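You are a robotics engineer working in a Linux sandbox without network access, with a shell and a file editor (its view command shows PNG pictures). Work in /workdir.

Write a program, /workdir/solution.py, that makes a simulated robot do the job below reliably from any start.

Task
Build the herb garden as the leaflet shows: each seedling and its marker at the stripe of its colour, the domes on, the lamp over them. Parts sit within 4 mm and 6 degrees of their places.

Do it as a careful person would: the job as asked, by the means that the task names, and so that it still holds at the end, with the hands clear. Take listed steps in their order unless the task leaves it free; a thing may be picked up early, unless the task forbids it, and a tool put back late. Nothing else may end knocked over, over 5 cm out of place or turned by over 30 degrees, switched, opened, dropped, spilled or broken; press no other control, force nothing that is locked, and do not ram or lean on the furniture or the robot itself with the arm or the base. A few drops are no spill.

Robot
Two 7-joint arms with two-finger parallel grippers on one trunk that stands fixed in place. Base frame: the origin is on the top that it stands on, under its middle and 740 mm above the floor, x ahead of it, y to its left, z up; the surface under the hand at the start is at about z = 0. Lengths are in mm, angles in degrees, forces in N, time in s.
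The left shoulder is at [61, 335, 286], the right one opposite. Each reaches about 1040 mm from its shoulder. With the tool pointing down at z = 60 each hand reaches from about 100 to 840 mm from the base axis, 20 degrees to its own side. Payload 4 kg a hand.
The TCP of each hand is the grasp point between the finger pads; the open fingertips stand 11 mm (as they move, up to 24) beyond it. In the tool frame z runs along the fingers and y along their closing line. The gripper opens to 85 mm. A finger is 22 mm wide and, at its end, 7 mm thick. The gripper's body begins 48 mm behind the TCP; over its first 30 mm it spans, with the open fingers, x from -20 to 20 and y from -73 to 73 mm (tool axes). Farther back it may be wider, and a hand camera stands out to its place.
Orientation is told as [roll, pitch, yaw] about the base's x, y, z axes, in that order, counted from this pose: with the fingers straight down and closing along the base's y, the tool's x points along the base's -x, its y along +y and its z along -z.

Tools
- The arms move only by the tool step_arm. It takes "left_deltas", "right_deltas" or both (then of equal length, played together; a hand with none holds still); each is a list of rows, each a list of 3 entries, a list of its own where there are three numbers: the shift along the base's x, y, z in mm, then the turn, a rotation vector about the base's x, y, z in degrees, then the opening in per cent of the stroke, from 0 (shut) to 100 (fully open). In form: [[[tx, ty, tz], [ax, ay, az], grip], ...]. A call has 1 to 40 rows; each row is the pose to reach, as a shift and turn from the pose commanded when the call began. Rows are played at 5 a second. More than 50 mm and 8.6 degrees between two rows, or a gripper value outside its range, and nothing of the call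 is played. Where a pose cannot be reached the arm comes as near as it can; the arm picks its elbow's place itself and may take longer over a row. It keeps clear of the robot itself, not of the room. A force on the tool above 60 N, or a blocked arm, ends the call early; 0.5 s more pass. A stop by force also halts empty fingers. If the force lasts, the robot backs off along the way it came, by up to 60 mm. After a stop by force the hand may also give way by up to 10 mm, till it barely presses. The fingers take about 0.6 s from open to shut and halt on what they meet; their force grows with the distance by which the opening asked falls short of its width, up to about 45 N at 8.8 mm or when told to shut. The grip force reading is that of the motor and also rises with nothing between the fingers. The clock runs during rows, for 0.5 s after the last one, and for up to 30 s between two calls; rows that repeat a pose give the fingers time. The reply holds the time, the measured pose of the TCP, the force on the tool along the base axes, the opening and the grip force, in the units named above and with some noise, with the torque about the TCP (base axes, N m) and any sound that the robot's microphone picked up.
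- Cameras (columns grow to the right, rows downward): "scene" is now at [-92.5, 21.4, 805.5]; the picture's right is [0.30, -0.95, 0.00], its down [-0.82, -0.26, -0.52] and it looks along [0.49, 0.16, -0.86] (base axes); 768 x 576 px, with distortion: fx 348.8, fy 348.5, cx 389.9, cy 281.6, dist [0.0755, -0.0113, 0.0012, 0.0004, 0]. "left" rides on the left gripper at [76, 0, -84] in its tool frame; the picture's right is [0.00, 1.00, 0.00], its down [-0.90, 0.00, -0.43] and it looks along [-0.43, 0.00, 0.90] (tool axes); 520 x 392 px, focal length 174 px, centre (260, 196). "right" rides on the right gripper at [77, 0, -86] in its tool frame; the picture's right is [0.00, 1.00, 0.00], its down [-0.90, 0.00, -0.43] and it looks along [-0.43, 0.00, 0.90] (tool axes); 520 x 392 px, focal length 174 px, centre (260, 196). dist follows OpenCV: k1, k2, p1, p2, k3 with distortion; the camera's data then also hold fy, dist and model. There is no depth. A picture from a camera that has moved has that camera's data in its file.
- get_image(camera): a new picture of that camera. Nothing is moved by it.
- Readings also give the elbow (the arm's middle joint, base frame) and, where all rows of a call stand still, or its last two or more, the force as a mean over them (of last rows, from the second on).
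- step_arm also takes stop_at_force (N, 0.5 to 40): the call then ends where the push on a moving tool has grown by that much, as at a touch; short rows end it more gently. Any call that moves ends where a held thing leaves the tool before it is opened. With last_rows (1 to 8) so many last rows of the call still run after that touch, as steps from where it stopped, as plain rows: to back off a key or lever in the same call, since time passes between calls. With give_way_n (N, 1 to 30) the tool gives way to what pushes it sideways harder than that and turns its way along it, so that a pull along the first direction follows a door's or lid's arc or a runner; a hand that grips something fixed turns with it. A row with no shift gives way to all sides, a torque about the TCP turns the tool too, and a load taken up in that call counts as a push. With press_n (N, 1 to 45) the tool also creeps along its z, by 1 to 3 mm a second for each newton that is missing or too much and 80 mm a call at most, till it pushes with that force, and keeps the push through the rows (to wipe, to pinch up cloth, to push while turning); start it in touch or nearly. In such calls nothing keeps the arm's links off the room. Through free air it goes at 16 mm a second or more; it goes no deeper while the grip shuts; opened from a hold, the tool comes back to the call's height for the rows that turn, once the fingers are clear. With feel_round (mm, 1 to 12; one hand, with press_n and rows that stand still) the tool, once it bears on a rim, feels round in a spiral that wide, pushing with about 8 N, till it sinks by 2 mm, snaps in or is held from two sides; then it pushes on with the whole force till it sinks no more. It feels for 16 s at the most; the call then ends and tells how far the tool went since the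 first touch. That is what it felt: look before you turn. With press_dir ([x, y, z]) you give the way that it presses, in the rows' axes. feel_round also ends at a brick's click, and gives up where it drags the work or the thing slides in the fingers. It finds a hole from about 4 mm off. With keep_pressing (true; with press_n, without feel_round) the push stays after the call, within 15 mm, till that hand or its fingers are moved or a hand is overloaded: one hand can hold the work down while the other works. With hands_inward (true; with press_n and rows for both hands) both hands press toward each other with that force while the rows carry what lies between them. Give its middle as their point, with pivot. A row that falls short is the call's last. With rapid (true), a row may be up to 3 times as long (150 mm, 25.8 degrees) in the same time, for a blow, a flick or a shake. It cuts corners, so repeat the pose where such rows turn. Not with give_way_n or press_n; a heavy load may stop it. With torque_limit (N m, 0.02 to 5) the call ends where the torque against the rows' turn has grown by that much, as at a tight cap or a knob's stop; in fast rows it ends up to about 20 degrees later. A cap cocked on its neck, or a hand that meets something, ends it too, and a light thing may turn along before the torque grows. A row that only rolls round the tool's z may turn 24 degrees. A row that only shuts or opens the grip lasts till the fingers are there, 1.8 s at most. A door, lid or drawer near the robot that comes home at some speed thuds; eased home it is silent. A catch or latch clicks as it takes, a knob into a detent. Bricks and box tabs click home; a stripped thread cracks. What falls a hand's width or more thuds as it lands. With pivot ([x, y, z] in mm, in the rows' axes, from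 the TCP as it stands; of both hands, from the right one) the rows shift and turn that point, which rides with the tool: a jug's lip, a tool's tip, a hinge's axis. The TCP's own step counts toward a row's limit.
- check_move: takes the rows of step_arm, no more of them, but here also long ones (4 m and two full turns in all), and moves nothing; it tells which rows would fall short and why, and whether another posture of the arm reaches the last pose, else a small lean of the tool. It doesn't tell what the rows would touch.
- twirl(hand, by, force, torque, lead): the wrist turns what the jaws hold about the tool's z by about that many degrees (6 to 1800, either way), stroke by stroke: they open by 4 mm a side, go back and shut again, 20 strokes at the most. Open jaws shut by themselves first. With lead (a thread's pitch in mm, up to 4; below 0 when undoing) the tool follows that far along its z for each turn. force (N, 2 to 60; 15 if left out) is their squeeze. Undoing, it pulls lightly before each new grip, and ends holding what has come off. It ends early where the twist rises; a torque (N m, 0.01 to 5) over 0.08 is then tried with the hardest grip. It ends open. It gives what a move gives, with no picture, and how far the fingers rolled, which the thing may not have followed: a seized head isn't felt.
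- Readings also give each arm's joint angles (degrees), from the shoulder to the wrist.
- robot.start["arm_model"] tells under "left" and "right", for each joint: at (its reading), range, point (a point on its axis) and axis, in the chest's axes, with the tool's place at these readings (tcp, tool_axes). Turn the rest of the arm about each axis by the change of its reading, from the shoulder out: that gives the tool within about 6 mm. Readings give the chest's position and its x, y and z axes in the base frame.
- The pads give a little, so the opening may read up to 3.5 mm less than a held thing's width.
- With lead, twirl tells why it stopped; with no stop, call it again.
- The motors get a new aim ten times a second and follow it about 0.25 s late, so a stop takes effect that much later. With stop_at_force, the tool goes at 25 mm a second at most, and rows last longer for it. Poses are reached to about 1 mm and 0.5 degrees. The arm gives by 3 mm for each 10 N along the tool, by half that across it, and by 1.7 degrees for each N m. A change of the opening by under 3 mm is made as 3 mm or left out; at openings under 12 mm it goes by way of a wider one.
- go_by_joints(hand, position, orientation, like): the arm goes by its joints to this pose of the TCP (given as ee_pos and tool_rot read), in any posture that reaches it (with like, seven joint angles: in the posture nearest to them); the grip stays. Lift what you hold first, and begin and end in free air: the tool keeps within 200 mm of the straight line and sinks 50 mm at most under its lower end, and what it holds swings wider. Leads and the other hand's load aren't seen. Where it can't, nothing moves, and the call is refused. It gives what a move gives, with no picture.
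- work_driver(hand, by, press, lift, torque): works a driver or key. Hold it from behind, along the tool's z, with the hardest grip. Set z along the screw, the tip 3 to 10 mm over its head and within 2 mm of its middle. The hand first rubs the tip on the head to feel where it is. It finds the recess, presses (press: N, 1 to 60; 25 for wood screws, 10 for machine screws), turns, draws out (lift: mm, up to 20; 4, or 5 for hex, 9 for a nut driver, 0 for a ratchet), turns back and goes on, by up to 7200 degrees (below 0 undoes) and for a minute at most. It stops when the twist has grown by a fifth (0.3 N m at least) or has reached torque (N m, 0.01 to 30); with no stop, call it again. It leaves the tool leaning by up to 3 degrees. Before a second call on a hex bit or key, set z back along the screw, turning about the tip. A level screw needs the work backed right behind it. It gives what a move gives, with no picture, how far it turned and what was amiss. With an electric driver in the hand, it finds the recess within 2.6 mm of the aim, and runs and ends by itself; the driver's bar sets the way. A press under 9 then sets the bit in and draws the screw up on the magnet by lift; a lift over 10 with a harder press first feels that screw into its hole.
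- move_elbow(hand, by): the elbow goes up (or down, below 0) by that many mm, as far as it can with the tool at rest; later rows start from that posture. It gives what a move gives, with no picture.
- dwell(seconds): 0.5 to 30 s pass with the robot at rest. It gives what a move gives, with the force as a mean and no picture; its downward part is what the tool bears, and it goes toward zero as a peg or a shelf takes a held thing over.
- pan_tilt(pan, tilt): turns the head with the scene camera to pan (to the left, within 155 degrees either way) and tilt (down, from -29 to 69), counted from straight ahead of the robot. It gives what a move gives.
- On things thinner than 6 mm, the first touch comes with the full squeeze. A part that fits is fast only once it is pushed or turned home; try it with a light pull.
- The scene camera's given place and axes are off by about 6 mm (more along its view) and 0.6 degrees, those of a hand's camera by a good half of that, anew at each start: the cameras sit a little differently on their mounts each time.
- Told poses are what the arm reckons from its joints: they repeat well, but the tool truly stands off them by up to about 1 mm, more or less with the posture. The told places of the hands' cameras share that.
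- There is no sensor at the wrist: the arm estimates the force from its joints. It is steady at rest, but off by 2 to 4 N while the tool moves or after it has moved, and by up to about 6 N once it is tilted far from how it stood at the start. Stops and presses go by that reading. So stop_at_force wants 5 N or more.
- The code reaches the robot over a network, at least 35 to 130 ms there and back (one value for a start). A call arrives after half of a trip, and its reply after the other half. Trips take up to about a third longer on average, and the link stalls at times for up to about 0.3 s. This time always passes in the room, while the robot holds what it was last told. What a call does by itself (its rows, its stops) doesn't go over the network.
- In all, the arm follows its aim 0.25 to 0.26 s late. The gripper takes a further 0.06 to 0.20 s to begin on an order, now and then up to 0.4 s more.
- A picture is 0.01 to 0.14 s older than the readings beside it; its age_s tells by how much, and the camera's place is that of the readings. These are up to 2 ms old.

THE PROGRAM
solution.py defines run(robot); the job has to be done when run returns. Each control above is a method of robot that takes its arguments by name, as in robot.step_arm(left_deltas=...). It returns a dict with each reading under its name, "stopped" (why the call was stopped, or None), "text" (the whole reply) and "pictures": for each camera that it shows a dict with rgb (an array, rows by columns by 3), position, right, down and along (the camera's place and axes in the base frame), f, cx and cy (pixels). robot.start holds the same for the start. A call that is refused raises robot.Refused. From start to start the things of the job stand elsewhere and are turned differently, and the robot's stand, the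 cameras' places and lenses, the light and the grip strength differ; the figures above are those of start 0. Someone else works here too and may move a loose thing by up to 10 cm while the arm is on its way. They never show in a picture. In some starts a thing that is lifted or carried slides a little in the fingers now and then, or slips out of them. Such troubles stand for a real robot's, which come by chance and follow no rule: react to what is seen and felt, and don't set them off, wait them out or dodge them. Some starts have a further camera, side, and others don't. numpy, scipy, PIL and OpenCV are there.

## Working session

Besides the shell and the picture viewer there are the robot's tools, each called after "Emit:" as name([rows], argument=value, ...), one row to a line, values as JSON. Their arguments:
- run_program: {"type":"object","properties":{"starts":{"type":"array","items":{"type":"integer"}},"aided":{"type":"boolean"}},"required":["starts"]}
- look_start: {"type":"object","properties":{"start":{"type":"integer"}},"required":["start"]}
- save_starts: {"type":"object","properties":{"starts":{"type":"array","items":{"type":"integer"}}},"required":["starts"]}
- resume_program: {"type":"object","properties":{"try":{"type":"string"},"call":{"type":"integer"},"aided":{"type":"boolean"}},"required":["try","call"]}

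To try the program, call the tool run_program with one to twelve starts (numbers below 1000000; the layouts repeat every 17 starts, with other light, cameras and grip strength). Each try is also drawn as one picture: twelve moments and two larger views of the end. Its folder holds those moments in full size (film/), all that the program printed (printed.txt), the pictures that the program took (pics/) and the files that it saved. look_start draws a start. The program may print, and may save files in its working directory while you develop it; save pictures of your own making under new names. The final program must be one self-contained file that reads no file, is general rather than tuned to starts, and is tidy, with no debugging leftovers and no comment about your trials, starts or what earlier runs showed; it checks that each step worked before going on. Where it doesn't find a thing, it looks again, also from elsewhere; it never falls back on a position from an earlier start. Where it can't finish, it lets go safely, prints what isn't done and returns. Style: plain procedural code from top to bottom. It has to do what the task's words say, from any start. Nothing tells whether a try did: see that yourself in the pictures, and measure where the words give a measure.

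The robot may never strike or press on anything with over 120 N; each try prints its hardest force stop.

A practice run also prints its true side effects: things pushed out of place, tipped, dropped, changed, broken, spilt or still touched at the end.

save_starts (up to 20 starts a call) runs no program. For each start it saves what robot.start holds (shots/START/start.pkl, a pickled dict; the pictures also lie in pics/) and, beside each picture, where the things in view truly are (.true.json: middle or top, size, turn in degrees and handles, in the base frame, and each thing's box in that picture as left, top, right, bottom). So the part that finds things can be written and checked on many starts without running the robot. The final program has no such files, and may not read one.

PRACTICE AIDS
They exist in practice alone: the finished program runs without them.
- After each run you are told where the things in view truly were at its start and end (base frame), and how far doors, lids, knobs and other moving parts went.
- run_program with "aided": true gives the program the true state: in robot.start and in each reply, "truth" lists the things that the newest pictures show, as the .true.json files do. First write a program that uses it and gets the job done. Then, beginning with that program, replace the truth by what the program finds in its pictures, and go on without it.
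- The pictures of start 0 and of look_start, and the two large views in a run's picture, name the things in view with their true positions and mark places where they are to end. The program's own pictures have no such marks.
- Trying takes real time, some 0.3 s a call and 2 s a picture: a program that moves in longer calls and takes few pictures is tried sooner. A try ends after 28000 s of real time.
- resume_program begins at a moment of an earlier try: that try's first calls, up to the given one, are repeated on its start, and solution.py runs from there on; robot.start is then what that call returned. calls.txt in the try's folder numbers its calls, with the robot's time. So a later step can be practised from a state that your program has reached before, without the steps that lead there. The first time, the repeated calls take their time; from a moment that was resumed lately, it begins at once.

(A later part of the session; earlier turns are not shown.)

```bash
cd /workdir && cat src/c_vision.py
```

```text
# ---------------------------------------------------------------- pictures

ROWS = 300          # farther down, a hand's picture shows only the gripper
HAIR = np.array([0.5, 0.5])


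def classify(image):
    """Masks of the materials, from each pixel's colour relative to the table's."""
    logs = np.log(cv2.GaussianBlur(image, (0, 0), 0.7) + 6)
    tints = np.stack([logs[..., 0] - logs[..., 1], logs[..., 2] - logs[..., 1], logs.mean(2)], -1)
    red, blue = tints[::2, ::2, 0], tints[::2, ::2, 1]
    brown = (red > 0.17) & (red < 0.44) & (abs(blue + 0.75 * red) < 0.12)
    table = np.median(tints[::2, ::2][brown], 0) if brown.sum() > 500 else np.array([0.3, -0.22, 4.5])
    a, b, light = np.moveaxis(tints - table, -1, 0)
    c = b + 0.75 * a
    return {"table": (a > -0.17) & (a < 0.12) & (c > -0.11) & (c < 0.14) & (light < 0.65) & (light > -1.),
            "wood": (a > -0.18) & (a < 0.15) & (c < -0.11) & (b > -0.58) & (b < -0.06),
            "clay": (a > 0.12) & (b < -0.3 * a), "orange": (a > 0.06) & (b < -0.11),
            "red": (a > 0.2) & (b > -0.3 * a), "purple": (b > 0.32) & (a > -0.2),
            "yellow": (b < -0.5) & (a > -0.25) & (a < 0.1), "green": (a < -0.3) & (b > -0.13) & (b < 0.11),
            "white": (a > -0.42) & (a < -0.14) & (b > 0.08) & (light > 0.45),
            "clear": (a > -0.45) & (a < -0.19) & (b > 0.09) & (b < 0.32) & (light > -0.1)}


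def told_camera(picture):
    T = np.eye(4)
    T[:3] = np.array([picture["right"], picture["down"], picture["along"], picture["position"]]).T
    return T


def make_view(hand, picture, width):
    image = picture["rgb"][:ROWS].astype(np.float32)
    told = told_camera(picture)
    view = dict(hand=hand, image=image, told=told, f=picture["f"], tool=told @ state["tool_in_camera"][hand],
                centre=np.array([picture["cx"], picture["cy"]]) - HAIR, masks=classify(image))
    fingers = np.zeros(image.shape[:2], np.uint8)
    for span in sum(finger_spans(width), []):
        fill(fingers, project(view, apply(view["tool"], list(itertools.product(*span)))), 1)
    view["clear"] = cv2.dilate(fingers, disc(2 if state["calibrated"] else 8)) == 0
    return view


def camera(view):
    return view["told"] @ state["mount"][view["hand"]]


def project(view, points):
    C = camera(view)
    local = (points - C[:3, 3]) @ C[:3, :3]
    return local[:, :2] / np.maximum(local[:, 2:], 5.) * view["f"] + view["centre"]


def rays_of(view, pixels):
    return unit(np.c_[(pixels - view["centre"]) / view["f"], np.ones(len(pixels))]) @ camera(view)[:3, :3].T


def on_level(view, rays, z):
    """Where rays from the camera meet the level z."""
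    eye = camera(view)[:3, 3]
    return eye + rays * (z - eye[2]) / np.minimum(rays[:, 2:], -0.05)


def lookup(mask, pixels):
    """A mask's values at these pixels; false outside the picture."""
    u, v = np.round(pixels).astype(int).T
    inside = (u >= 2) & (v >= 2) & (u < mask.shape[1] - 2) & (v < mask.shape[0] - 2)
    return inside & mask[v * inside, u * inside]


def disc(radius):
    return cv2.getStructuringElement(cv2.MORPH_ELLIPSE, (2 * radius + 1, 2 * radius + 1))


def fill(canvas, pixels, value):
    hull = cv2.convexHull(np.round(np.clip(pixels, -3000, 3000) * 8).astype(np.int32))
    cv2.fillConvexPoly(canvas, hull, int(value), shift=3)


def paint(view, model, T, canvas, corner=(0, 0), scale=1.):
    """Draw each piece's number, counted from 1, the nearest last."""
    eye = apply(inverse(T), camera(view)[:3, 3])
    order = sorted(range(len(model)), key=lambda i: ("planes" not in model[i], -norm(model[i]["middle"] - eye)))
    for i in order:
        if "planes" in model[i] or (model[i]["colour"] and eye[2] > model[i]["middle"][2]):
            fill(canvas, (project(view, apply(T, model[i]["corners"])) + HAIR) / scale - HAIR - corner, i + 1)
    return canvas


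def silhouettes(view, names):
    canvas = np.zeros(view["clear"].shape, np.uint8)
    for name in names:
        paint(view, parts[name]["model"], parts[name]["pose"], canvas)
    return canvas > 0


# ---------------------------------------------------------------- fitting a model to edges

def outline(model, eye):
    """Points and directions of the edges that face an eye given in the model's frame."""
    rows = np.vstack([piece["edges"] for piece in model if piece["edges"] is not None])
    points, along, a, b, rounding = rows[:, :3], rows[:, 3:6], rows[:, 6:9], rows[:, 9:12], rows[:, 12:]
    sight = unit(eye - points)
    front_a, front_b = (sight * a).sum(1) > 0, (sight * b).sum(1) > 0
    shown = np.where(rounding[:, 0] > 0, front_a != front_b, front_a | front_b)
    out = unit(np.cross(along, sight))
    out *= np.sign((out * (a + b)).sum(1))[:, None]
    points, along = [(points + out * rounding)[shown]], [along[shown]]
    for piece in model:
        if "profile" not in piece or piece["edges"] is None:
            continue
        offset = eye - piece["foot"]
        for (r0, z0), (r1, z1) in zip(piece["profile"], piece["profile"][1:]):
            cosine = (r0 + (r1 - r0) * (offset[2] - z0) / (z1 - z0)) / max(norm(offset[:2]), 1e-6)
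            for angle in np.arctan2(offset[1], offset[0]) + np.array([-1, 1]) * np.arccos(np.clip(cosine, -1, 1)):
                if abs(cosine) < 1:
                    ends = [piece["foot"] + [r * np.cos(angle), r * np.sin(angle), z] for r, z in ((r0, z0), (r1, z1))]
                    points.append(stations(*ends))
                    along.append(np.tile(unit(ends[1] - ends[0]), (len(points[-1]), 1)))
    return np.vstack(points), np.vstack(along)


def depths(points, eye, model, T, shrink=0.):
    """How far the rays from an eye through these points run before they enter a solid of a model."""
    back = inverse(T)
    sights, eye, nearest = unit(points - eye) @ T[:3, :3], apply(back, eye), np.full(len(points), np.inf)
    for piece in solids(model):
        near = np.flatnonzero(norm(np.cross(sights, piece["middle"] - eye)) < piece["radius"] + 2)
        if len(near):
            normals, offsets = piece["planes"][:, :3], piece["planes"][:, 3] + shrink
            rates = sights[near] @ normals.T
            crossing = -(normals @ eye + offsets) / np.where(abs(rates) < 1e-9, 1e-9, rates)
            enters = np.where(rates <= -1e-9, crossing, 0.).max(1)
            leaves = np.where(rates > -1e-9, crossing, np.inf).min(1)
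            nearest[near] = np.minimum(nearest[near], np.where(enters < leaves, enters, np.inf))
    return nearest


def in_sight(view, points, others):
    """Which points are in the picture and hidden neither by the fingers nor by these parts."""
    C = camera(view)
    shown = lookup(view["clear"], project(view, points)) & ((points - C[:3, 3]) @ C[:3, 2] > 25)
    for name in others:
        part, left = parts[name], points[shown]
        shrink = -1.5 if part["on"] in HANDS else 0.3
        shown[shown] = depths(left, C[:3, 3], part["model"], part["pose"], shrink) > norm(left - C[:3, 3])
    return shown


def visible_edges(view, model, T, others):
    """The model's edge points that the view should show, and their directions, in the model's frame."""
    eye = camera(view)[:3, 3]
    points, along = outline(model, apply(inverse(T), eye))
    world = apply(T, points)
    keep = in_sight(view, world, others) & (depths(world, eye, model, T, 0.4) > norm(world - eye))
    return points[keep], along[keep]


def probe(view, model, T, others, reach):
    """For each visible edge point: its pixel, its normal there and the contrast along that normal."""
    points, along = visible_edges(view, model, T, others)
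    if len(points) < 8:
        return None
    world, C = apply(T, points), camera(view)
    pixels = project(view, world)
    tangents = project(view, apply(T, points + along * 0.1)) - pixels
    weights = np.minimum(norm(tangents) * 20, 1.)
    tangents = unit(tangents)
    normals = tangents[:, ::-1] * [1, -1]
    local = (world - C[:3, 3]) @ C[:3, :3]
    slopes = np.c_[normals, -(normals * local[:, :2]).sum(1) / local[:, 2]] * view["f"] / local[:, 2:] @ C[:3, :3].T
    steps = np.arange(-reach - 1, reach + 1.1, 0.5)
    colours = 0.
    for side in (-1, 0, 1):
        grid = ((pixels + side * tangents)[:, None] + normals[:, None] * steps[:, None]).astype(np.float32)
        colours += cv2.remap(view["image"], grid, None, cv2.INTER_CUBIC, borderMode=cv2.BORDER_REPLICATE) / 3
    return dict(points=points, world=world, pixels=pixels, normals=normals, slopes=slopes, weights=weights,
                steps=steps[1:-1], contrast=norm(colours[:, 2:] - colours[:, :-2]))


def jacobian(edges, F):
    """How far each edge point moves along its normal, in pixels, for a twist in frame F."""
    turning = np.cross(edges["world"] - F[:3, 3], edges["slopes"]) * np.pi / 180
    return np.c_[edges["slopes"] @ F[:3, :3], turning @ F[:3, :3]]


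def nearest_edges(edges, reach):
    """The offset of the best contrast peak near each point, and how much it counts."""
    contrast, steps = edges["contrast"], edges["steps"]
    left, mid, right = contrast[:, :-2], contrast[:, 1:-1], contrast[:, 2:]
    merit = np.sqrt(mid) * (mid >= left) * (mid > right) * np.exp(-(steps[1:-1] / reach) ** 2)
    rows, best = np.arange(len(merit)), merit.argmax(1)
    a, b, c = left[rows, best], mid[rows, best], right[rows, best]
    offsets = steps[best + 1] + 0.25 * np.clip((a - c) / np.minimum(a - 2 * b + c, -1e-6), -1, 1)
    return offsets, (merit.max(1) > 0) * b ** 4 / (b ** 4 + 9. ** 4)


def best_jump(edges, J, spread):
    """Of many twists within the spread, the one that lays the most points on edges."""
    strength = ndimage.gaussian_filter1d(edges["contrast"] ** 2 / (edges["contrast"] ** 2 + 25. ** 2), 1., axis=1)
    some = np.arange(0, len(J), 1 + len(J) // 300)
    draws, best = np.random.default_rng(0).normal(size=(900, 6)), np.zeros(6)
    draws[0] = 0
    for scale in (1., 0.35):
        tried = best + draws * scale
        index = np.clip(np.round(((tried * spread) @ J[some].T - edges["steps"][0]) * 2), 0, strength.shape[1] - 1)
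        merit = strength[some, index.astype(int)] @ edges["weights"][some] / edges["weights"][some].sum()
        best = tried[np.argmax(merit - 0.004 * (tried ** 2).sum(1))]
    return best * spread


def fit(view, model, start, spread, others=(), frame=None):
    """The pose that lays a model on the picture's edges.

    spread: how far the start pose may be off, as three shifts and three turns in the axes of frame.
    The result's support is the share of the visible edge points that found an edge.
    """
    F = pose(*start[:3, 3]) if frame is None else frame
    spread, T, step = np.array(spread, float), start, np.zeros(6)
    edges = probe(view, model, T, others, 12)
    if edges:
        step = best_jump(edges, jacobian(edges, F), spread)
    for reach in (2.5, 1.5, 1.5, 1.):
        T = F @ twist(step) @ inverse(F) @ start
        edges = probe(view, model, T, others, 3)
        if edges is None:
            return dict(pose=start, support=0., count=0)
        J = jacobian(edges, F @ twist(np.r_[step[:3], 0., 0., 0.]))
        offsets, found = nearest_edges(edges, reach)
        change = np.zeros(6)
        for _ in range(4):
            misses = offsets - J @ change
            weights = edges["weights"] * found / (1 + (misses / (0.35 * reach)) ** 2) / 0.6 ** 2
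            H = (J.T * weights) @ J + np.diag(spread ** -2.)
            change = np.linalg.solve(H, (J.T * weights) @ offsets - step / spread ** 2)
        step = step + change
    support = np.average(found * (abs(misses) < 0.7), weights=edges["weights"])
    return dict(pose=F @ twist(step) @ inverse(F) @ start, support=support, count=edges["weights"].sum(),
                points=edges["points"], normals=edges["normals"], slopes=edges["slopes"], weights=weights,
                pixels=edges["pixels"] + edges["normals"] * offsets[:, None])


def colour_share(view, model, T, others=()):
    """The share of the model's main colour where the view should show it."""
    canvas, colour, C = paint(view, model, T, np.zeros(view["clear"].shape, np.uint8)), model[0]["colour"], camera(view)
    pixels = np.argwhere(np.isin(canvas, [i + 1 for i, piece in enumerate(model) if piece["colour"] == colour]))
    pixels = pixels[::1 + len(pixels) // 500, ::-1]
    rays = rays_of(view, pixels)
    reach = depths(C[:3, 3] + rays, C[:3, 3], model, T)
    points = C[:3, 3] + rays * np.minimum(reach, 2000.)[:, None]
    shown = np.isfinite(reach) & in_sight(view, points, others)
    return lookup(view["masks"][colour], pixels[shown]).mean() if shown.any() else 0.


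def all_but(name):
    return [other for other in parts if other != name]


def carried():
    return [name for name, part in parts.items() if part["on"] in HANDS]


def top(name):
    return max(apply(parts[name]["pose"], piece["corners"])[:, 2].max() for piece in parts[name]["model"])


# ---------------------------------------------------------------- searching a picture

def corners_of(model):
    return np.vstack([piece["corners"] for piece in solids(model)])


def match(view, model, T, masks, leeway):
    """Slide the model's coloured silhouette over the picture; the best score and the pose there."""
    corners = apply(T, corners_of(model))
    pixels, middle = project(view, corners), apply(T, model[0]["middle"])
    size = np.ptp(pixels, axis=0).max()
    level = int(np.clip(np.log2(size / 36), 0, 2))
    scale = 2 ** level
    corner = np.floor(pixels.min(0) / scale).astype(int) - 4
    width, height = np.ceil(pixels.max(0) / scale).astype(int) + 5 - corner
    if size > 600:
        return 0., T
    canvas = paint(view, model, T, np.zeros((height, width), np.uint8), corner, scale)
    colours = np.array([None] + [piece["colour"] for piece in model])[canvas]
    solid = (canvas > 0).astype(np.uint8)
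    around = (cv2.dilate(solid, disc(3)) > cv2.dilate(solid, disc(1))) | (colours == "other")
    present = [colour for colour in masks if (colours == colour).sum() > 3]
    if model[0]["colour"] not in present:
        return 0., T
    pad = int(leeway * view["f"] / norm(middle - camera(view)[:3, 3]) / scale) + 2
    scores = 0.
    for colour in present:
        inside = colours == colour
        kernel = (inside / inside.sum() - around / around.sum()).astype(np.float32) / len(present)
        shift = np.array([[1., 0., pad - corner[0]], [0., 1., pad - corner[1]]])
        patch = cv2.warpAffine(masks[colour][level], shift, (width + 2 * pad, height + 2 * pad))
        scores = scores + cv2.matchTemplate(patch, kernel, cv2.TM_CCORR)
    _, score, _, place = cv2.minMaxLoc(scores)
    ray = rays_of(view, project(view, middle[None]) + (np.array(place) - pad) * scale)
    return score, displaced(T, on_level(view, ray, middle[2])[0] - middle)


def pyramids(view, model, ignore=False):
    """The masks of the model's colours at three scales."""
    masks = {}
    for colour in {piece["colour"] for piece in model} & set(view["masks"]):
        mask = (view["masks"][colour] & view["clear"] & np.logical_not(ignore)).astype(np.float32)
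        masks[colour] = [cv2.resize(mask, None, fx=k, fy=k, interpolation=cv2.INTER_AREA) for k in (1, 0.5, 0.25)]
    return masks


def search(view, model, stances, turns, ignore, most, around=None):
    """Poses at which the picture may show the model, best first.

    stances: how the model may rest at the origin; turns: in how many directions each is tried;
    ignore: pixels that other parts explain; around: a point and a radius that limit the search.
    """
    masks = pyramids(view, model, ignore)
    hub, cell = model[0]["middle"] if len(model) < 5 else corners_of(model).mean(0), 40. + 30 * (turns > 1)
    spots = np.argwhere(cv2.erode(masks[model[0]["colour"]][0], np.ones((2, 2)))[::2, ::2] > 0)[:, ::-1] * 2.
    rays = rays_of(view, spots)
    ground = on_level(view, rays[rays[:, 2] < -0.45], apply(stances[0], hub)[2])[:, :2]
    ground = ground[off_table(ground) < 0]
    if around:
        ground = ground[norm(ground - around[0][:2]) < around[1]]
    cells, index, counts = np.unique(np.floor(ground / cell), axis=0, return_inverse=True, return_counts=True)
    found = []
    for i in np.flatnonzero(counts >= 3):
        seed = ground[index.ravel() == i].mean(0)
        for stance, turn in itertools.product(stances, np.arange(turns) * 360. / turns):
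            T = pose(yaw=turn) @ stance
            T[:2, 3] += seed - apply(T, hub)[:2]
            found.append(match(view, model, T, masks, cell * 0.7))
    best = []
    for score, T in sorted(found, key=lambda item: -item[0]):
        if score < 0.2 or len(best) == most:
            break
        if not any(alike(model, T, other, turns) for _, other in best):
            best.append((score, T))
    for spin in (180. / turns, 90. / turns, 45. / turns) if turns > 1 else (0.,):
        best = [max((match(view, model, turned_about(T, hub, spin * k), masks, 12.) for k in {0, -bool(spin), bool(spin)}),
                    key=lambda item: item[0]) for _, T in best]
    return sorted((item for item in best if item[0] > 0.3), key=lambda item: -item[0])


def turned_about(T, hub, angle):
    about = pose(*apply(T, hub))
    return about @ pose(yaw=angle) @ inverse(about) @ T


def alike(model, A, B, turns):
    middle = corners_of(model).mean(0)
    return norm(apply(A, middle) - apply(B, middle)) < 25 and (turns == 1 or norm(difference(A, B)[3:]) < 40)


# ---------------------------------------------------------------- the map of free space

CELL = 15.
GRID_CORNER, GRID_SHAPE = np.array([-240., -1080., 0.]), (82, 145, 21)
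GRID = GRID_CORNER + CELL * np.indices(GRID_SHAPE).reshape(3, -1).T


def carve(view):
    """Mark as free all space through which the view sees the table or a known part."""
    C = camera(view)
    known = cv2.dilate(silhouettes(view, parts).astype(np.uint8), disc(2)) > 0
    known &= cv2.dilate(silhouettes(view, carried()).astype(np.uint8), disc(4)) == 0
    for key, mask in (("bare", view["masks"]["table"]), ("free", view["masks"]["table"] | known)):
        mask = cv2.morphologyEx((mask & view["clear"]).astype(np.uint8), cv2.MORPH_CLOSE, disc(1))
        left = np.flatnonzero(~state[key] & ((GRID[:, 2] == 0) | (key == "free")))
        left = left[((GRID[left] - C[:3, 3]) @ C[:3, 2] > 20) & (unit(GRID[left] - C[:3, 3])[:, 2] < -0.4)]
        state[key][left] = lookup(cv2.morphologyEx(mask, cv2.MORPH_OPEN, disc(3)) > 0, project(view, GRID[left]))
    bare = ndimage.binary_opening(state["bare"].reshape(GRID_SHAPE)[:, :, 0], iterations=2)
    labels, count = ndimage.label(ndimage.binary_dilation(bare, iterations=3))
    if count:
        table = bare & (labels == 1 + np.argmax(np.bincount(labels.ravel())[1:]))
        state["table"] = ConvexHull(GRID_CORNER[:2] + CELL * np.argwhere(table)).equations
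    state["clutter"] = None


def off_table(points, walls=False):
    """How far points lie outside the table as far as it was seen; with walls, the robot's side is open."""
    sides = state["table"][state["table"][:, 0] > -0.5] if walls else state["table"]
    return (points[:, :2] @ sides[:, :2].T + sides[:, 2]).max(1)


def clutter_distance(points):
    """How far points are from things on the table that are no part of the kit."""
    if state["clutter"] is None:
        filled = (~state["free"] & (off_table(GRID) < -CELL)).reshape(GRID_SHAPE)
        filled[:, :, 0] = ndimage.binary_opening(filled[:, :, 0], np.ones((2, 2)))
        for z in range(1, GRID_SHAPE[2]):
            filled[:, :, z] &= ndimage.binary_dilation(filled[:, :, z - 1]) if z % 2 else filled[:, :, z - 1]
        state["clutter"] = (ndimage.distance_transform_edt(~filled) - 0.5) * CELL
    index = (points - GRID_CORNER) / CELL
    above = np.maximum(index[:, 2] - GRID_SHAPE[2] + 1, 0) * CELL
    return ndimage.map_coordinates(state["clutter"], index.T, order=1, mode="nearest") + above


# ---------------------------------------------------------------- taking stock

ROUND = ["pot", "dome", "float"] + [herb + " seedling" for herb in HERBS]
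WANTED = {"tank": 1, "deck": 1, "full rack": 1, "lamp": 1, "pot": 3, "dome": 3, "float": 1}
WANTED.update({herb + " seedling": 1 for herb in HERBS})
FROM_AFAR = (5., 5., 6., 0.3, 0.3, 2.)


def share_in_sight(view, model, T, others):
    """How much of a model's outline the view shows."""
    whole = outline(model, apply(inverse(T), camera(view)[:3, 3]))[0]
    return in_sight(view, apply(T, whole), others).mean()


def evidence(views, model, T):
    """How strongly the views, taken together, speak for a model at this pose, and where they see it."""
    total, sightings = 0., []
    for view in views:
        if share_in_sight(view, model, T, parts) > 0.6:
            found = fit(view, model, T, FROM_AFAR, parts)
            merit = (found["support"] + match(view, model, found["pose"], pyramids(view, model), 3.)[0]) / 2
            total += max(merit - 0.47, -0.15)
            if merit > 0.53:
                sightings.append((view, found))
    return total, sightings


def names_of(kind):
    return [kind] if WANTED[kind] == 1 else [f"{kind} {i + 1}" for i in range(WANTED[kind])]


def take_stock(views):
    """Search the views for the parts not yet known; every sighting is kept for the calibration."""
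    for kind, wanted in WANTED.items():
        model, turns = MODELS[kind], 1 if kind in ROUND else 20
        names = [name for name in names_of(kind) if name not in parts]
        leads, weighed = [], []
        for view in views if names else []:
            if kind not in view.setdefault("leads", {}):
                view["leads"][kind] = search(view, model, [np.eye(4)], turns, silhouettes(view, parts), 2 + wanted)
            leads += view["leads"][kind]
        for _, T in sorted(leads, key=lambda item: -item[0]):
            taken = [other for _, other, _ in weighed] + [p["pose"] for p in parts.values() if p["model"] is model]
            if len(weighed) < 3 + wanted and not any(alike(model, T, other, turns) for other in taken):
                total, sightings = evidence(views, model, T)
                weighed.append((total, T, sightings))
        for name, (total, T, sightings) in zip(names, sorted(weighed, key=lambda item: -item[0])):
            if total > 0.12 and sightings:
                parts[name] = dict(model=model, pose=T, on=None, sightings=sightings)


def adjust(views, tolerance):
    """Solve for the cameras' mounts and the parts' places from all sightings at once.

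    A sighting that misses by much more than the tolerance, in pixels, counts for little.
    """
    names = [name for name in parts if parts[name].get("sightings")]
    slots = {key: 6 * i + np.arange(6) for i, key in enumerate(list(HANDS) + names + [id(view) for view in views])}
    spread = np.r_[[4., 4., 7., 0.35, 0.35, 0.35] * 2, [50., 50., 0.05, 0.01, 0.01, 20.] * len(names),
                   [0.4, 0.4, 0.4, 0.06, 0.06, 0.06] * len(views)]
    for _ in range(4):
        H, g = np.diag(spread ** -2.), np.zeros(len(spread))
        for hand in HANDS:
            g[slots[hand]] = -difference(np.eye(4), state["mount"][hand]) / spread[slots[hand]] ** 2
        for name in names:
            T = parts[name]["pose"]
            for view, found in parts[name]["sightings"]:
                edges = dict(found, world=apply(T, found["points"]))
                misses = ((found["pixels"] - project(view, edges["world"])) * found["normals"]).sum(1)
                weights = found["weights"] / (1 + np.average(misses ** 2, weights=found["weights"]) / tolerance ** 2)
                by_camera = -jacobian(edges, camera(view))
                J = np.c_[jacobian(edges, T), by_camera, by_camera]
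                index = np.r_[slots[name], slots[view["hand"]], slots[id(view)]]
                H[np.ix_(index, index)] += (J.T * weights) @ J
                g[index] += (J.T * weights) @ misses
        change = np.linalg.solve(H, g)
        for hand in HANDS:
            state["mount"][hand] = state["mount"][hand] @ twist(change[slots[hand]])
        for name in names:
            parts[name]["pose"] = parts[name]["pose"] @ twist(change[slots[name]])


def calibrate(views):
    """Find every part's edges in every view and adjust, more narrowly each time."""
    for spread, tolerance in ((FROM_AFAR, 2.), ((2., 2., 2., 0.2, 0.2, 0.6), 1.), ((0.7, 0.7, 0.7, 0.1, 0.1, 0.2), 0.7)):
        for name, part in parts.items():
            if "sightings" in part:
                fits = [(view, fit(view, part["model"], part["pose"], spread, all_but(name))) for view in views]
                part["sightings"] = [(view, found) for view, found in fits
                                     if found["support"] > 0.4 and found["count"] > 25]
        adjust(views, tolerance)
```

```bash
cd /workdir && cat src/d_motion.py src/e_survey.py
```

```text
# ---------------------------------------------------------------- where the parts are

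def relocate(name, T):
    """Give a part a new pose; whatever sits on it goes along."""
    change = T @ inverse(parts[name]["pose"])
    for other, part in parts.items():
        if part["on"] == name:
            relocate(other, change @ part["pose"])
    parts[name]["pose"] = T


def root(name):
    """The lowest part of the stack that a part belongs to."""
    return root(parts[name]["on"]) if parts[name]["on"] in parts else name


def load(hand):
    return next((name for name, part in parts.items() if part["on"] == hand), None)


def held(hand):
    """The pose of a hand's load in its tool frame."""
    return inverse(state["tool"][hand]) @ parts[load(hand)]["pose"]


# ---------------------------------------------------------------- room round the arms

def partner(hand):
    return HANDS[1 - HANDS.index(hand)]


def room(points, names):
    """How far each point is from the table, the walls, the clutter and those of these parts that rest."""
    distance = np.minimum(points[:, 2], clutter_distance(points))
    for part in (parts[name] for name in names if name not in carried()):
        local, corners = apply(inverse(part["pose"]), points), corners_of(part["model"])
        close = np.flatnonzero(((local > corners.min(0) - 60) & (local < corners.max(0) + 60)).all(1))
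        for piece in solids(part["model"]):
            gaps = (local[close] @ piece["planes"][:, :3].T + piece["planes"][:, 3]).max(1, initial=-99.)
            distance[close] = np.minimum(distance[close], gaps)
    return np.minimum(distance, -off_table(points, walls=True))


def arm_points(hand, T, elbow=None):
    """Points along the upper arm, the forearm and the hand, ending at the camera."""
    _, upright, wrist = posture(hand, T)
    joints = [SHOULDER[hand], upright if elbow is None else elbow, wrist, T[:3, 3] - 30 * T[:3, 2]]
    links = [np.linspace(a, b, 5)[1:] for a, b in zip(joints, joints[1:])]
    return np.vstack(links + [apply(T, [60., 0., -110.])])


def margins(hand, poses, width, cargo=()):
    """For each tool pose, the room to spare at many points of the hand, its cargo and the arm."""
    pads, links = finger_spans(width)
    groups = [(skin(pads, 8), 0.), (skin(links, 14), 3.), (skin(HAND_BODY, 20), 9.), (np.reshape(cargo, (-1, 3)), 0.)]
    points = np.vstack([group for group, _ in groups])
    needs = np.concatenate([np.full(len(group), need) for group, need in groups])
    spare = room(np.vstack([apply(T, points) for T in poses]), parts).reshape(len(poses), -1) - needs
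    arms = np.vstack([arm_points(hand, T)[3:10] for T in poses])
    fixed = np.minimum(norm(arms[:, :2]) + 20, norm(arms[:, :2] - SHOULDER[partner(hand)][:2]) - 20)
    around = np.minimum.reduce([fixed - 40, clutter_distance(arms), -off_table(arms, walls=True)]) - 65
    return np.hstack([spare, around.reshape(len(poses), -1)])


def cargo_points(name):
    """Points on the edges of a part, in its own frame."""
    return np.vstack([piece["corners"] if piece["edges"] is None else piece["edges"][:, :3]
                      for piece in parts[name]["model"]])


def arm_gap(hand, poses, other_pose):
    """The least gap between an arm at these poses and the other arm at its pose."""
    mine = np.vstack([arm_points(hand, T) for T in poses])
    return norm(mine[:, None] - arm_points(partner(hand), other_pose)).min() - 130


# ---------------------------------------------------------------- moving

def take_readings(reply):
    state["reply"] = reply
    for hand in HANDS:
        T = pose(*reply[hand + "_ee_pos"], *reply[hand + "_tool_rot"][::-1]) @ TOLD_DOWN
        if load(hand):
            relocate(load(hand), T @ held(hand))
        state["tool"][hand] = T


def width_of(hand):
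    return state["reply"][hand + "_grip_width"]


def follow(hand, poses, **options):
    """Lead the tool through these poses; returns why it was stopped, if it was."""
    for first in range(0, len(poses), 40):
        steps = [difference(state["tool"][hand], T).tolist() for T in poses[first:first + 40]]
        rows = [[step[:3], step[3:], state["grip"][hand]] for step in steps]
        take_readings(state["robot"].step_arm(**{hand + "_deltas": rows}, **options))
        if state["reply"]["stopped"]:
            break
    return state["reply"]["stopped"]


def spaced(path, step, turn):
    """Poses along a path from 0 to 1, at most step and turn apart."""
    fine = [path(u) for u in np.linspace(0., 1., 9)]
    gaps = np.array([difference(A, B) for A, B in zip(fine, fine[1:])])
    count = int(8 * max(norm(gaps[:, :3]).max() / step, norm(gaps[:, 3:]).max() / turn)) + 1
    return [path(k / count) for k in range(1, count + 1)]


def line(A, B, step):
    return spaced(lambda u: displaced(A, u * difference(A, B)), step, min(step, 7.))


def slide(hand, goal, step=30., **options):
    return follow(hand, line(state["tool"][hand], goal, step), **options)


def creep(hand, goal, step=5., force=10.):
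    """Go straight to a pose slowly, stopping at a touch."""
    return slide(hand, goal, step, stop_at_force=force)


def settle(hand, goal):
    """Work off what friction has left of the error."""
    for _ in range(3):
        error = difference(state["tool"][hand], goal)
        if norm(error[:2]) < 0.4 and abs(error[2]) < 1. and norm(error[3:]) < 0.25:
            break
        follow(hand, [displaced(state["tool"][hand], 0.8 * error)])


def set_grip(hand, width):
    state["grip"][hand] = float(np.clip(100 * width / STROKE, 0., 100.))
    follow(hand, [state["tool"][hand]] * 2)


def route(hand, goal):
    """The lowest free way to a pose: up, round the shoulder and down; None if there is none."""
    start, name = state["tool"][hand], load(hand)
    cargo = apply(held(hand), cargo_points(name)) if name else ()
    width = max(width_of(hand), state["grip"][hand] * STROKE / 100)
    wanted = np.minimum(20., margins(hand, [start, goal], width, cargo).min(0) - 3)
    a, b = to_polar(hand, start), to_polar(hand, goal)
    for height, radii in itertools.product(np.arange(max(a[2], b[2]), 520., 35.), ((0, 999), (300, 400), (480, 999))):
        reach = np.sqrt(700 ** 2 - (height + 24) ** 2)
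        vias = [np.r_[p[0], min(np.clip(p[1], *radii), reach), height, p[3:]] for p in (a, b)]
        poses = []
        for p, q in zip([a] + vias, vias + [b]):
            if norm(q - p) > 0.5:
                poses += spaced(lambda u: from_polar(hand, p + u * (q - p)), 36. if name else 44., 7.5)
                poses.append(poses[-1])
        poses = poses[:-1] or [goal]
        if max(strain(hand, T) for T in poses) < 100 + strain(hand, start):
            if (margins(hand, poses, width, cargo) >= wanted).all():
                return poses
    return None


def make_way(hand, poses):
    """Park the other arm clear of these poses of a hand."""
    other = partner(hand)
    poses = poses[::2] + [poses[-1], state["tool"][hand]]
    heading = np.clip(to_polar(other, state["tool"][other])[3], -90., 90.)
    best, way = arm_gap(hand, poses, state["tool"][other]), None
    for azimuth in range(0, 101, 20):
        spot = from_polar(other, [SIDE[other] * azimuth, 320., 330., heading, 0., 0.])
        gap = arm_gap(hand, poses, spot)
        if best < 110 and gap > best + 10 and margins(other, [spot], STROKE).min() > 10:
            found = route(other, spot)
            if found and arm_gap(other, found, state["tool"][hand]) > 20:
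                best, way = gap, found
    if way:
        follow(other, way)
    if arm_gap(hand, poses, state["tool"][other]) < 0:
        raise RuntimeError("the other arm is in the way")


def go_by_joints(hand, goal):
    orientation = Rotation.from_matrix((goal @ TOLD_DOWN)[:3, :3]).as_euler("xyz", degrees=True)
    take_readings(state["robot"].go_by_joints(hand=hand, position=goal[:3, 3].tolist(), orientation=orientation.tolist(),
                                              like=posture(hand, goal)[0].tolist()))


def raise_elbow(hand):
    """Bring an elbow that has wandered sideways back to the top."""
    T = state["tool"][hand]
    drift = np.array(state["reply"][hand + "_elbow"]) - posture(hand, T)[1]
    if norm(drift) > 100 or drift[1] * SIDE[hand] > 45:
        high = raised(T, max(0., 280. - T[2, 3]))
        if strain(hand, high) < 100 and margins(hand, [high], STROKE).min() > 40:
            slide(hand, high, 44.)
            go_by_joints(hand, high)


def travel(hand, goal):
    """Take a hand through free air to a pose."""
    if not load(hand):
        raise_elbow(hand)
    poses = route(hand, goal)
    if poses is None:
        raise RuntimeError(f"no free way for the {hand} hand")
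    make_way(hand, poses)
    stopped = follow(hand, poses)
    if stopped or norm(difference(state["tool"][hand], goal)[:3]) > 10:
        raise RuntimeError(f"the {hand} hand did not arrive: {stopped or 'out of reach'}")


def snapshot(hand):
    view = make_view(hand, state["robot"].get_image(camera=hand)["pictures"][hand], width_of(hand))
    carve(view)
    return view


# ---------------------------------------------------------------- looking round

def look_at(point, distance, hands=HANDS, earlier=()):
    """Take a picture of a point from a free place, and from another side than the earlier views."""
    options = []
    for hand, heading, lean in itertools.product(hands, range(0, 360, 20), (-15., 0., 15.)):
        T = pose(yaw=heading, pitch=lean) @ CAMERA_AHEAD
        T[:3, 3] = point - apply(T @ inverse(state["tool_in_camera"][hand]), [0., -0.1 * distance, distance])
        away = difference(state["tool"][hand], T)
        likeness = sum(max(0., 100. - norm(difference(view["tool"], T)[3:])) for view in earlier)
        options.append((strain(hand, T) + 0.01 * norm(away[:3]) + 0.02 * norm(away[3:]) + 0.1 * (likeness + abs(lean)),
                        hand, T))
    for _, hand, T in sorted(options, key=lambda option: option[0]):
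        if strain(hand, T) < 60 and margins(hand, [T], STROKE).min() > 25 and route(hand, T):
            state["grip"][hand] = 100.
            travel(hand, T)
            return snapshot(hand)
    return None


def hiding_places(near):
    """Points of the table to look at: unexplained low things first, then a grid, the nearest first."""
    clutter_distance(np.zeros((1, 3)))
    heights = (state["clutter"] < 0).sum(2)
    labels, count = ndimage.label(heights > 0)
    lumps = [GRID_CORNER[:2] + CELL * np.argwhere(labels == i).mean(0) for i in range(1, count + 1)
             if heights[labels == i].max() * CELL < 150]
    grid = np.array(list(itertools.product(np.arange(80., 800., 220.), np.arange(-880., 900., 220.))))
    spots = sorted(grid[off_table(grid) < 0], key=lambda spot: norm(spot - near[:2]))
    return [np.r_[spot, 30.] for spot in lumps + spots]


def missing():
    return [name for kind in WANTED for name in names_of(kind) if name not in parts]


def survey_from_above():
    """Bring both arms into their upright posture and picture the table from above."""
    for hand in sorted(HANDS, key=lambda hand: SIDE[hand] * state["tool"][hand][1, 3]):
        go_by_joints(hand, from_polar(hand, [0., 330., 330., -SIDE[hand] * 100., 0., 0.]))
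    views = [snapshot(hand) for hand in HANDS]
    for hand in HANDS:
        for azimuth, radius, heading in ((-40., 400., 0.), (-10., 440., 100.), (35., 400., 20.), (0., 330., 0.)):
            goal = np.array([SIDE[hand] * azimuth, radius, 330., SIDE[hand] * heading, 0., 0.])
            start = to_polar(hand, state["tool"][hand])
            if azimuth <= 0 or off_table(from_polar(hand, goal)[None, :3, 3], walls=True) < -170:
                follow(hand, spaced(lambda u: from_polar(hand, start + u * (goal - start)), 44., 8.))
                views.append(snapshot(hand))
    return views


def read_colours(views, name, patches):
    """The herb whose colour each of three patches on a part has; by hue, purple < red < yellow."""
    for attempt in range(5):
        hues = [[], [], []]
        for view, (i, patch) in itertools.product(views, enumerate(patches)):
            area = paint(view, [patch], parts[name]["pose"], np.zeros(view["clear"].shape, np.uint8)) > 0
            hue, strength, _ = cv2.cvtColor(view["image"], cv2.COLOR_RGB2HSV)[area & view["clear"]].T
            hues[i] += list(wrap(hue[strength > 0.25]))
        if min(map(len, hues)) > 30:
            middles = [np.median(hue) for hue in hues]
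            if np.diff(np.sort(middles)).min() > 12:
                return [("thyme", "basil", "chives")[rank] for rank in np.argsort(np.argsort(middles))]
        view = look_at(apply(parts[name]["pose"], patches[1]["middle"]), 260., earlier=views[len(views) - attempt:])
        views += [view] if view else []
    raise RuntimeError(f"the colours on the {name} cannot be read")


def survey():
    """Find every part, calibrate the cameras and read the colours; returns the herbs in the deck's order."""
    views = survey_from_above()
    take_stock(views)
    adjust(views, 2.)
    for view in views:
        carve(view)
    for spot in hiding_places(np.array([300., 0.])):
        view = missing() and look_at(spot, 330.)
        if view:
            views.append(view)
            take_stock(views)
    if missing():
        raise RuntimeError("not found: " + ", ".join(missing()))
    for hand in HANDS:
        close = []
        for distance in (250., 230., 250.):
            view = look_at(apply(parts["tank"]["pose"], [0., 0., 40.]), distance, [hand], close)
            close += [view] if view else []
        views += close
    calibrate(views)
    state["calibrated"] = True
    stripes = [box((x - 17, x + 17), (STRIPE_Y - 5, STRIPE_Y + 5), (5, 6)) for x in STATIONS]
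    herbs = read_colours(views, "deck", stripes)
    markers = read_colours(views, "full rack", MODELS["full rack"][2:])
    rack = parts.pop("full rack")["pose"]
    parts["rack"] = dict(model=MODELS["rack"], pose=rack, on=None)
    contents = [(herb + " marker", pose(x, 0., 8.)) for herb, x in zip(markers, RACK_SLOTS)]
    for name, place in contents + [("post", pose(RACK_POST, 0., 6.))]:
        parts[name] = dict(model=MODELS[name], pose=rack @ place, on="rack")
    return herbs
```

```bash
cd /workdir && cat src/f_job.py
```

```text
# ---------------------------------------------------------------- keeping track of the parts

NEARBY = (3., 3., 0.7, 0.15, 0.15, 1.5)
IN_PLACE = (2., 2., 2., 2., 2., 2.)


def kind_of(name):
    return name.rstrip(" 123").split()[-1]


def recognise(view, name, spread, frame=None):
    """Fit a part from where it is thought to be; the merit says how well edges and colour agree."""
    model, others = parts[name]["model"], all_but(name)
    found = fit(view, model, parts[name]["pose"], spread, others, frame)
    share = 1. if kind_of(name) == "dome" and parts[name]["on"] else colour_share(view, model, found["pose"], others)
    found["merit"] = min(found["support"], share + 0.1) * (found["count"] > 15)
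    return found


def move_stack(name, T):
    """Give a part a new pose, and with it the stack that it belongs to."""
    base = root(name)
    relocate(base, T @ inverse(parts[name]["pose"]) @ parts[base]["pose"])


def spot(view, name):
    """Update a resting part from a view, also where it has been moved; whether the view shows it."""
    model, before = parts[name]["model"], parts[name]["pose"]
    best = recognise(view, name, NEARBY)
    if best["merit"] < 0.5:
        strangers = [other for other in parts if root(other) != root(name)]
        turns = 1 if name.rstrip(" 123") in ROUND else 20
        for _, T in search(view, model, [before], turns, silhouettes(view, strangers), 3, (before[:3, 3], 250.)):
            move_stack(name, T)
            move_stack(name, recognise(view, name, FROM_AFAR)["pose"])
            found = recognise(view, name, NEARBY)
            best = found if found["merit"] > best["merit"] + 0.1 else best
    move_stack(name, best["pose"] if best["merit"] > 0.35 else before)
    return best["merit"] > 0.35


def review(view, around):
    """Update the loose parts near a point that the view shows well."""
    for name, part in parts.items():
        near = norm(part["pose"][:2, 3] - around[:2]) < 280
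        if near and part["on"] is None and name != "robot" and (name != "tank" or parts["deck"]["on"] != "tank"):
            if share_in_sight(view, part["model"], part["pose"], all_but(name)) > 0.7:
                spot(view, name)


def find(name):
    """Look for a part, first where it was and then all over the table."""
    views, last = [], parts[name]["pose"][:3, 3] + [0., 0., 25.]
    for point in [last, last] + hiding_places(last):
        view = look_at(point, 300., earlier=views[-1:])
        if view:
            views.append(view)
            if spot(view, name):
                return
    raise RuntimeError("it is nowhere to be seen")


def measure_load(view):
    """Update the pose of the part in the fingers, where it may have slid."""
    hand, name = view["hand"], load(view["hand"])
    grip = view["tool"] @ pose(z=fingertip(width_of(hand)) - 8)
    firm = recognise(view, name, (1.2, 0.6, 1.2, 0.4, 1., 0.4), grip)
    slid = recognise(view, name, (6., 0.6, 6., 0.4, 10., 0.4), grip)
    best = slid if slid["support"] > firm["support"] + 0.05 else firm
    if best["support"] < 0.3:
        raise RuntimeError("it does not sit in the fingers as it should")
    relocate(name, state["tool"][hand] @ inverse(view["tool"]) @ best["pose"])


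# ---------------------------------------------------------------- choosing a grasp

# Where the fingertips meet a part, its width there and the sides on which the camera may stand.
ALL_ROUND = range(0, 360, 15)
GRIPS = {
    "float": [((0, 0, 60), 7., ALL_ROUND)],
    "deck": [((x, -34, 8), 6., (90, 270)) for x in (40, -40)],
    "pot": [((0, 0, 42.5), 47., ALL_ROUND)],
    "seedling": [((0, 0, 49), 38., ALL_ROUND)],
    "marker": [((0, 0, 29), 4., (0, 180))],
    "dome": [((0, 0, 22), 56.6, ALL_ROUND)],
    "post": [((0, 0, 142), 14., (0, 90, 180, 270))],
    "lamp": [((0, y, 4), 24.8, (90, 270)) for y in (LAMP_ARM, 36)] + [((x, 0, 4), 32., (0, 180)) for x in (32, -32)],
}
# In how many directions a part fits its place, and how far it goes into it.
WAYS = {"float": 24, "deck": 1, "pot": 24, "seedling": 24, "marker": 2, "dome": 24, "post": 4, "lamp": 1}
DEPTH = {"float": 21., "deck": 23., "pot": 38., "seedling": 48., "marker": 22., "dome": 44., "post": 53., "lamp": 18.}
LEANS = (0., 15., -15., 30., -30., 45., -45.)
PICK_GAP, RELEASE_GAP = 16., 10.


def grasp_pose(grip, width, heading, lean):
    """The tool's pose in the part's frame; a leaning pad meets the part near its lower corner."""
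    shift = 6 * np.clip(lean / 25, -1, 1)
    rise = (11 - abs(shift)) * abs(np.sin(np.radians(lean)))
    return pose(grip[0], grip[1], grip[2] + rise, heading, lean) @ CAMERA_AHEAD @ pose(-shift, 0., -fingertip(width))


def awkwardness(hand, T, width):
    """A cost for coming straight down to a pose; over 100 where it cannot be done."""
    azimuth, radius = to_polar(hand, T)[:2]
    cost = max(strain(hand, T), strain(hand, raised(T, 90.)))
    cost += 0.02 * max(0., radius - 480) + 0.1 * max(0., abs(azimuth) - 55)
    if cost < 100:
        spare = margins(hand, [raised(T, height) for height in (0., 6., 30., 60.)], width).min(1)
        cost += 100 * (spare.min() < 0.3) + 5 * max(0., 7. - spare[1:].min())
    return cost


def seatings(hand, name, seat, in_hand, width):
    """The cost, the part's turn and the tool's heading for each way to set a part down."""
    options = []
    for turn in np.linspace(0., 360., WAYS[kind_of(name)], endpoint=False):
        T = seat @ pose(yaw=turn) @ inverse(in_hand)
        options.append((awkwardness(hand, T, width + RELEASE_GAP), turn, to_polar(hand, T)[3]))
    return options


def choose_grasp(name, start, seat):
    """The hand, grasp and width that serve best both at a part's start and at its seat; None if none does."""
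    least, best = 100., None
    for lean, hand, (rank, (grip, width, headings)) in itertools.product(LEANS, HANDS, enumerate(GRIPS[kind_of(name)])):
        ends, now = None, to_polar(hand, state["tool"][hand])[3]
        for heading in headings:
            grasp = grasp_pose(grip, width, heading, lean)
            facing = to_polar(hand, start @ grasp)[3]
            cost = 0.25 * abs(lean) + rank + 0.01 * abs(facing - now)
            cost += awkwardness(hand, start @ grasp, width + PICK_GAP) if cost < least else 0.
            if cost < least:
                if ends is None or WAYS[kind_of(name)] != len(headings):
                    ends = seatings(hand, name, seat, inverse(grasp), width)
                cost += min(end + 0.015 * abs(there - facing) for end, _, there in ends)
                if cost < least:
                    least, best = cost, (hand, grasp, width)
    return best


def halfway_place(name, seat):
    """A free place on the table to which the part can be taken, and from which it can reach its seat."""
    start, outline_points = parts[name]["pose"], cargo_points(name)
    spots = sorted(itertools.product(np.arange(140., 560., 60.), np.arange(-660., 700., 60.)),
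                   key=lambda spot: norm(spot - start[:2, 3]) + 0.5 * norm(spot - seat[:2, 3]))
    others, tried = all_but(name), 0
    for (x, y), yaw in itertools.product(spots, np.arange(0., 360. / WAYS[kind_of(name)], 45.)):
        place = pose(x, y, 0., yaw)
        if tried < 40 and room(apply(place, outline_points * [1, 1, 0]) + [0., 0., 25.], others).min() > 24:
            tried += 1
            if choose_grasp(name, start, place) and choose_grasp(name, place, seat):
                return place
    raise RuntimeError("no hand can take it to its place")


# ---------------------------------------------------------------- picking up and setting in

def skyline(point):
    """The height that clears the garden near a point, and all loose parts anywhere."""
    near = norm(point[:2] - parts["tank"]["pose"][:2, 3]) < 300
    return max([85.] + [top(name) for name in parts if near and root(name) == "tank" and name != "post"])


def check_hold(hand):
    if abs(width_of(hand) - parts[load(hand)]["width"] + 1.) > 3. + 0.02 * width_of(hand):
        raise RuntimeError(f"the fingers stand {width_of(hand):.1f} mm apart and do not hold it")


def pick_up(name, seat):
    """Look at a part, take it with a grasp that suits its seat and lift it; returns the hand."""
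    for _ in range(5):
        choice = choose_grasp(name, parts[name]["pose"], seat)
        if choice is None:
            raise RuntimeError("no grasp suits it where it is now")
        hand, grasp, width = choice
        planned = parts[name]["pose"] @ grasp
        state["grip"][hand] = 100 * (width + PICK_GAP) / STROKE
        travel(hand, raised(planned, max(45., skyline(planned[:3, 3]) + 40 - planned[2, 3])))
        view = snapshot(hand)
        review(view, planned[:3, 3])
        if not spot(view, name):
            find(name)
        elif norm(difference(planned, parts[name]["pose"] @ grasp)) < 12:
            if margins(hand, [parts[name]["pose"] @ grasp], width + PICK_GAP).min() > -0.7:
                break
    else:
        raise RuntimeError("it does not stay where it was seen")
    goal = parts[name]["pose"] @ grasp
    slide(hand, raised(goal, state["tool"][hand][2, 3] - goal[2, 3]))
    if creep(hand, raised(goal, 4.)):
        raise RuntimeError("the fingers met something on the way down")
    if not spot(snapshot(hand), name) or norm(difference(goal, parts[name]["pose"] @ grasp)[:3]) > 6:
        raise RuntimeError("it is not between the fingers")
    slide(hand, parts[name]["pose"] @ grasp, 3.)
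    settle(hand, parts[name]["pose"] @ grasp)
    set_grip(hand, 0.)
    off = difference(np.eye(4), inverse(state["tool"][hand]) @ parts[name]["pose"] @ grasp)
    squared = state["tool"][hand] @ twist(off * [1, 0, 1, 0, 1, 0]) @ inverse(grasp)
    parts[name].update(on=hand, pose=squared, width=width)
    check_hold(hand)
    withdraw(hand, 60.)
    check_hold(hand)
    return hand


def set_in(hand, name, host, seat):
    """Carry the part over its seat, measure both, lower it home and let go."""
    depth, width = DEPTH[kind_of(name)] if host != "robot" else 0., parts[name]["width"]
    for _ in range(4):
        heading = to_polar(hand, state["tool"][hand])[3]
        options = seatings(hand, name, parts[host]["pose"] @ seat, held(hand), width)
        cost, turn, _ = min(options, key=lambda option: option[0] + 0.015 * abs(option[2] - heading))
        if cost >= 100:
            raise RuntimeError("its place cannot be reached with this hold")
        planned = parts[host]["pose"] @ seat @ pose(yaw=turn)
        hover = max(depth + 25, skyline(planned[:3, 3]) + 18 - planned[2, 3])
        travel(hand, raised(planned, hover) @ inverse(held(hand)))
        check_hold(hand)
        view = snapshot(hand)
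        measure_load(view)
        if host != "robot" and not spot(view, host):
            raise RuntimeError(f"the {host} is not where it was")
        if norm(difference(planned, parts[host]["pose"] @ seat @ pose(yaw=turn))) < 12:
            break
    seat = seat @ pose(yaw=turn)

    def goal(height):
        return raised(parts[host]["pose"] @ seat, height) @ inverse(held(hand))

    slide(hand, goal(hover - 10))
    if creep(hand, goal(depth + 6)):
        raise RuntimeError("it met something above its place")
    view = snapshot(hand)
    measure_load(view)
    if host != "robot":
        spot(view, host)
    slide(hand, goal(depth + 3))
    settle(hand, goal(depth + 3))
    lower_home(hand, goal)
    set_grip(hand, width + RELEASE_GAP)
    parts[name].update(on=host if host != "robot" else None, pose=parts[host]["pose"] @ seat)
    withdraw(hand, 55.)


def lower_home(hand, goal):
    creep(hand, goal(8.), 4., 8.) or creep(hand, goal(-8.), 2., 8.)
    print("   depth", difference(goal(0.), state["tool"][hand]).round(1))
    if state["tool"][hand][2, 3] > goal(0.)[2, 3] + 4:
        follow(hand, [state["tool"][hand]] * 2, press_n=12., feel_round=4., press_dir=[0., 0., -1.])
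        print("   depth", difference(goal(0.), state["tool"][hand]).round(1), {k: v for k, v in state["reply"].items() if len(k) > 22})


def withdraw(hand, height):
    """Go straight up, gently at first."""
    here = state["tool"][hand]
    follow(hand, line(here, raised(here, 12.), 5.) + line(raised(here, 12.), raised(here, height), 18.))


def check_seated(hand, name, host, seat):
    """Measure in a new picture how the part sits."""
    view = snapshot(hand)
    spot(view, host)
    found = recognise(view, name, IN_PLACE)
    print("   seated", name, round(found["merit"], 2), difference(parts[name]["pose"], found["pose"]).round(1))


def free_hands():
    """Set down whatever a hand still holds, let go and rise clear."""
    for hand in HANDS:
        name = load(hand)
        if name:
            parts[name]["on"] = None
        set_grip(hand, max(width_of(hand) + RELEASE_GAP, 20.))
        if state["tool"][hand][2, 3] < 200:
            withdraw(hand, 70.)


# ---------------------------------------------------------------- the job

FLOAT_Z, DECK_Z, POT_Z, SEEDLING_Z, MARKER_Z, DOME_Z, POST_Z, LAMP_Z = 4., 56., -32., -28., -16., 9., 4., 178.


def leaflet(herbs):
    """The leaflet's steps: each part, the part that takes it and its pose there."""
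    stations = list(enumerate(zip(STATIONS, herbs), 1))
    return ([("float", "tank", pose(*RING, FLOAT_Z)), ("deck", "tank", pose(z=DECK_Z))]
            + [(f"pot {i}", "deck", pose(x, HOLE_Y, POT_Z)) for i, (x, _) in stations]
            + [(herb + " seedling", "deck", pose(x, HOLE_Y, SEEDLING_Z)) for _, (x, herb) in stations]
            + [(herb + " marker", "deck", pose(x, SLOT_Y, MARKER_Z)) for _, (x, herb) in stations]
            + [(f"dome {i}", "deck", pose(x, HOLE_Y, DOME_Z)) for i, (x, _) in stations]
            + [("post", "tank", pose(0., SOCKET_Y, POST_Z)), ("lamp", "tank", pose(0., SOCKET_Y - LAMP_ARM, LAMP_Z))])


def install(name, host, seat):
    """Put one part into its place; whether that worked."""
    for _ in range(3):
        try:
            if not choose_grasp(name, parts[name]["pose"], parts[host]["pose"] @ seat):
                place = halfway_place(name, parts[host]["pose"] @ seat)
                set_in(pick_up(name, place), name, "robot", place)
            hand = pick_up(name, parts[host]["pose"] @ seat)
            set_in(hand, name, host, seat)
            check_seated(hand, name, host, seat)
            return True
        except RuntimeError as trouble:
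            print(f"{name}: {trouble}")
            free_hands()
            return False
    return False


def begin(robot):
    state.update(robot=robot, tool={}, grip={hand: 100. for hand in HANDS}, calibrated=False,
                 mount={hand: np.eye(4) for hand in HANDS}, free=np.zeros(len(GRID), bool),
                 bare=np.zeros(len(GRID), bool))
    parts.clear()
    parts["robot"] = dict(model=MODELS["robot"], pose=np.eye(4), on=None)
    take_readings(robot.start)
    state["tool_in_camera"] = {hand: inverse(told_camera(robot.start["pictures"][hand])) @ state["tool"][hand]
                               for hand in HANDS}


def run(robot):
    begin(robot)
    herbs = survey()
    for name, host, seat in leaflet(herbs):
        if not install(name, host, seat):
            print(f"Not done: the {name} and all steps after it.")
            return
    print("The herb garden is built.")
```

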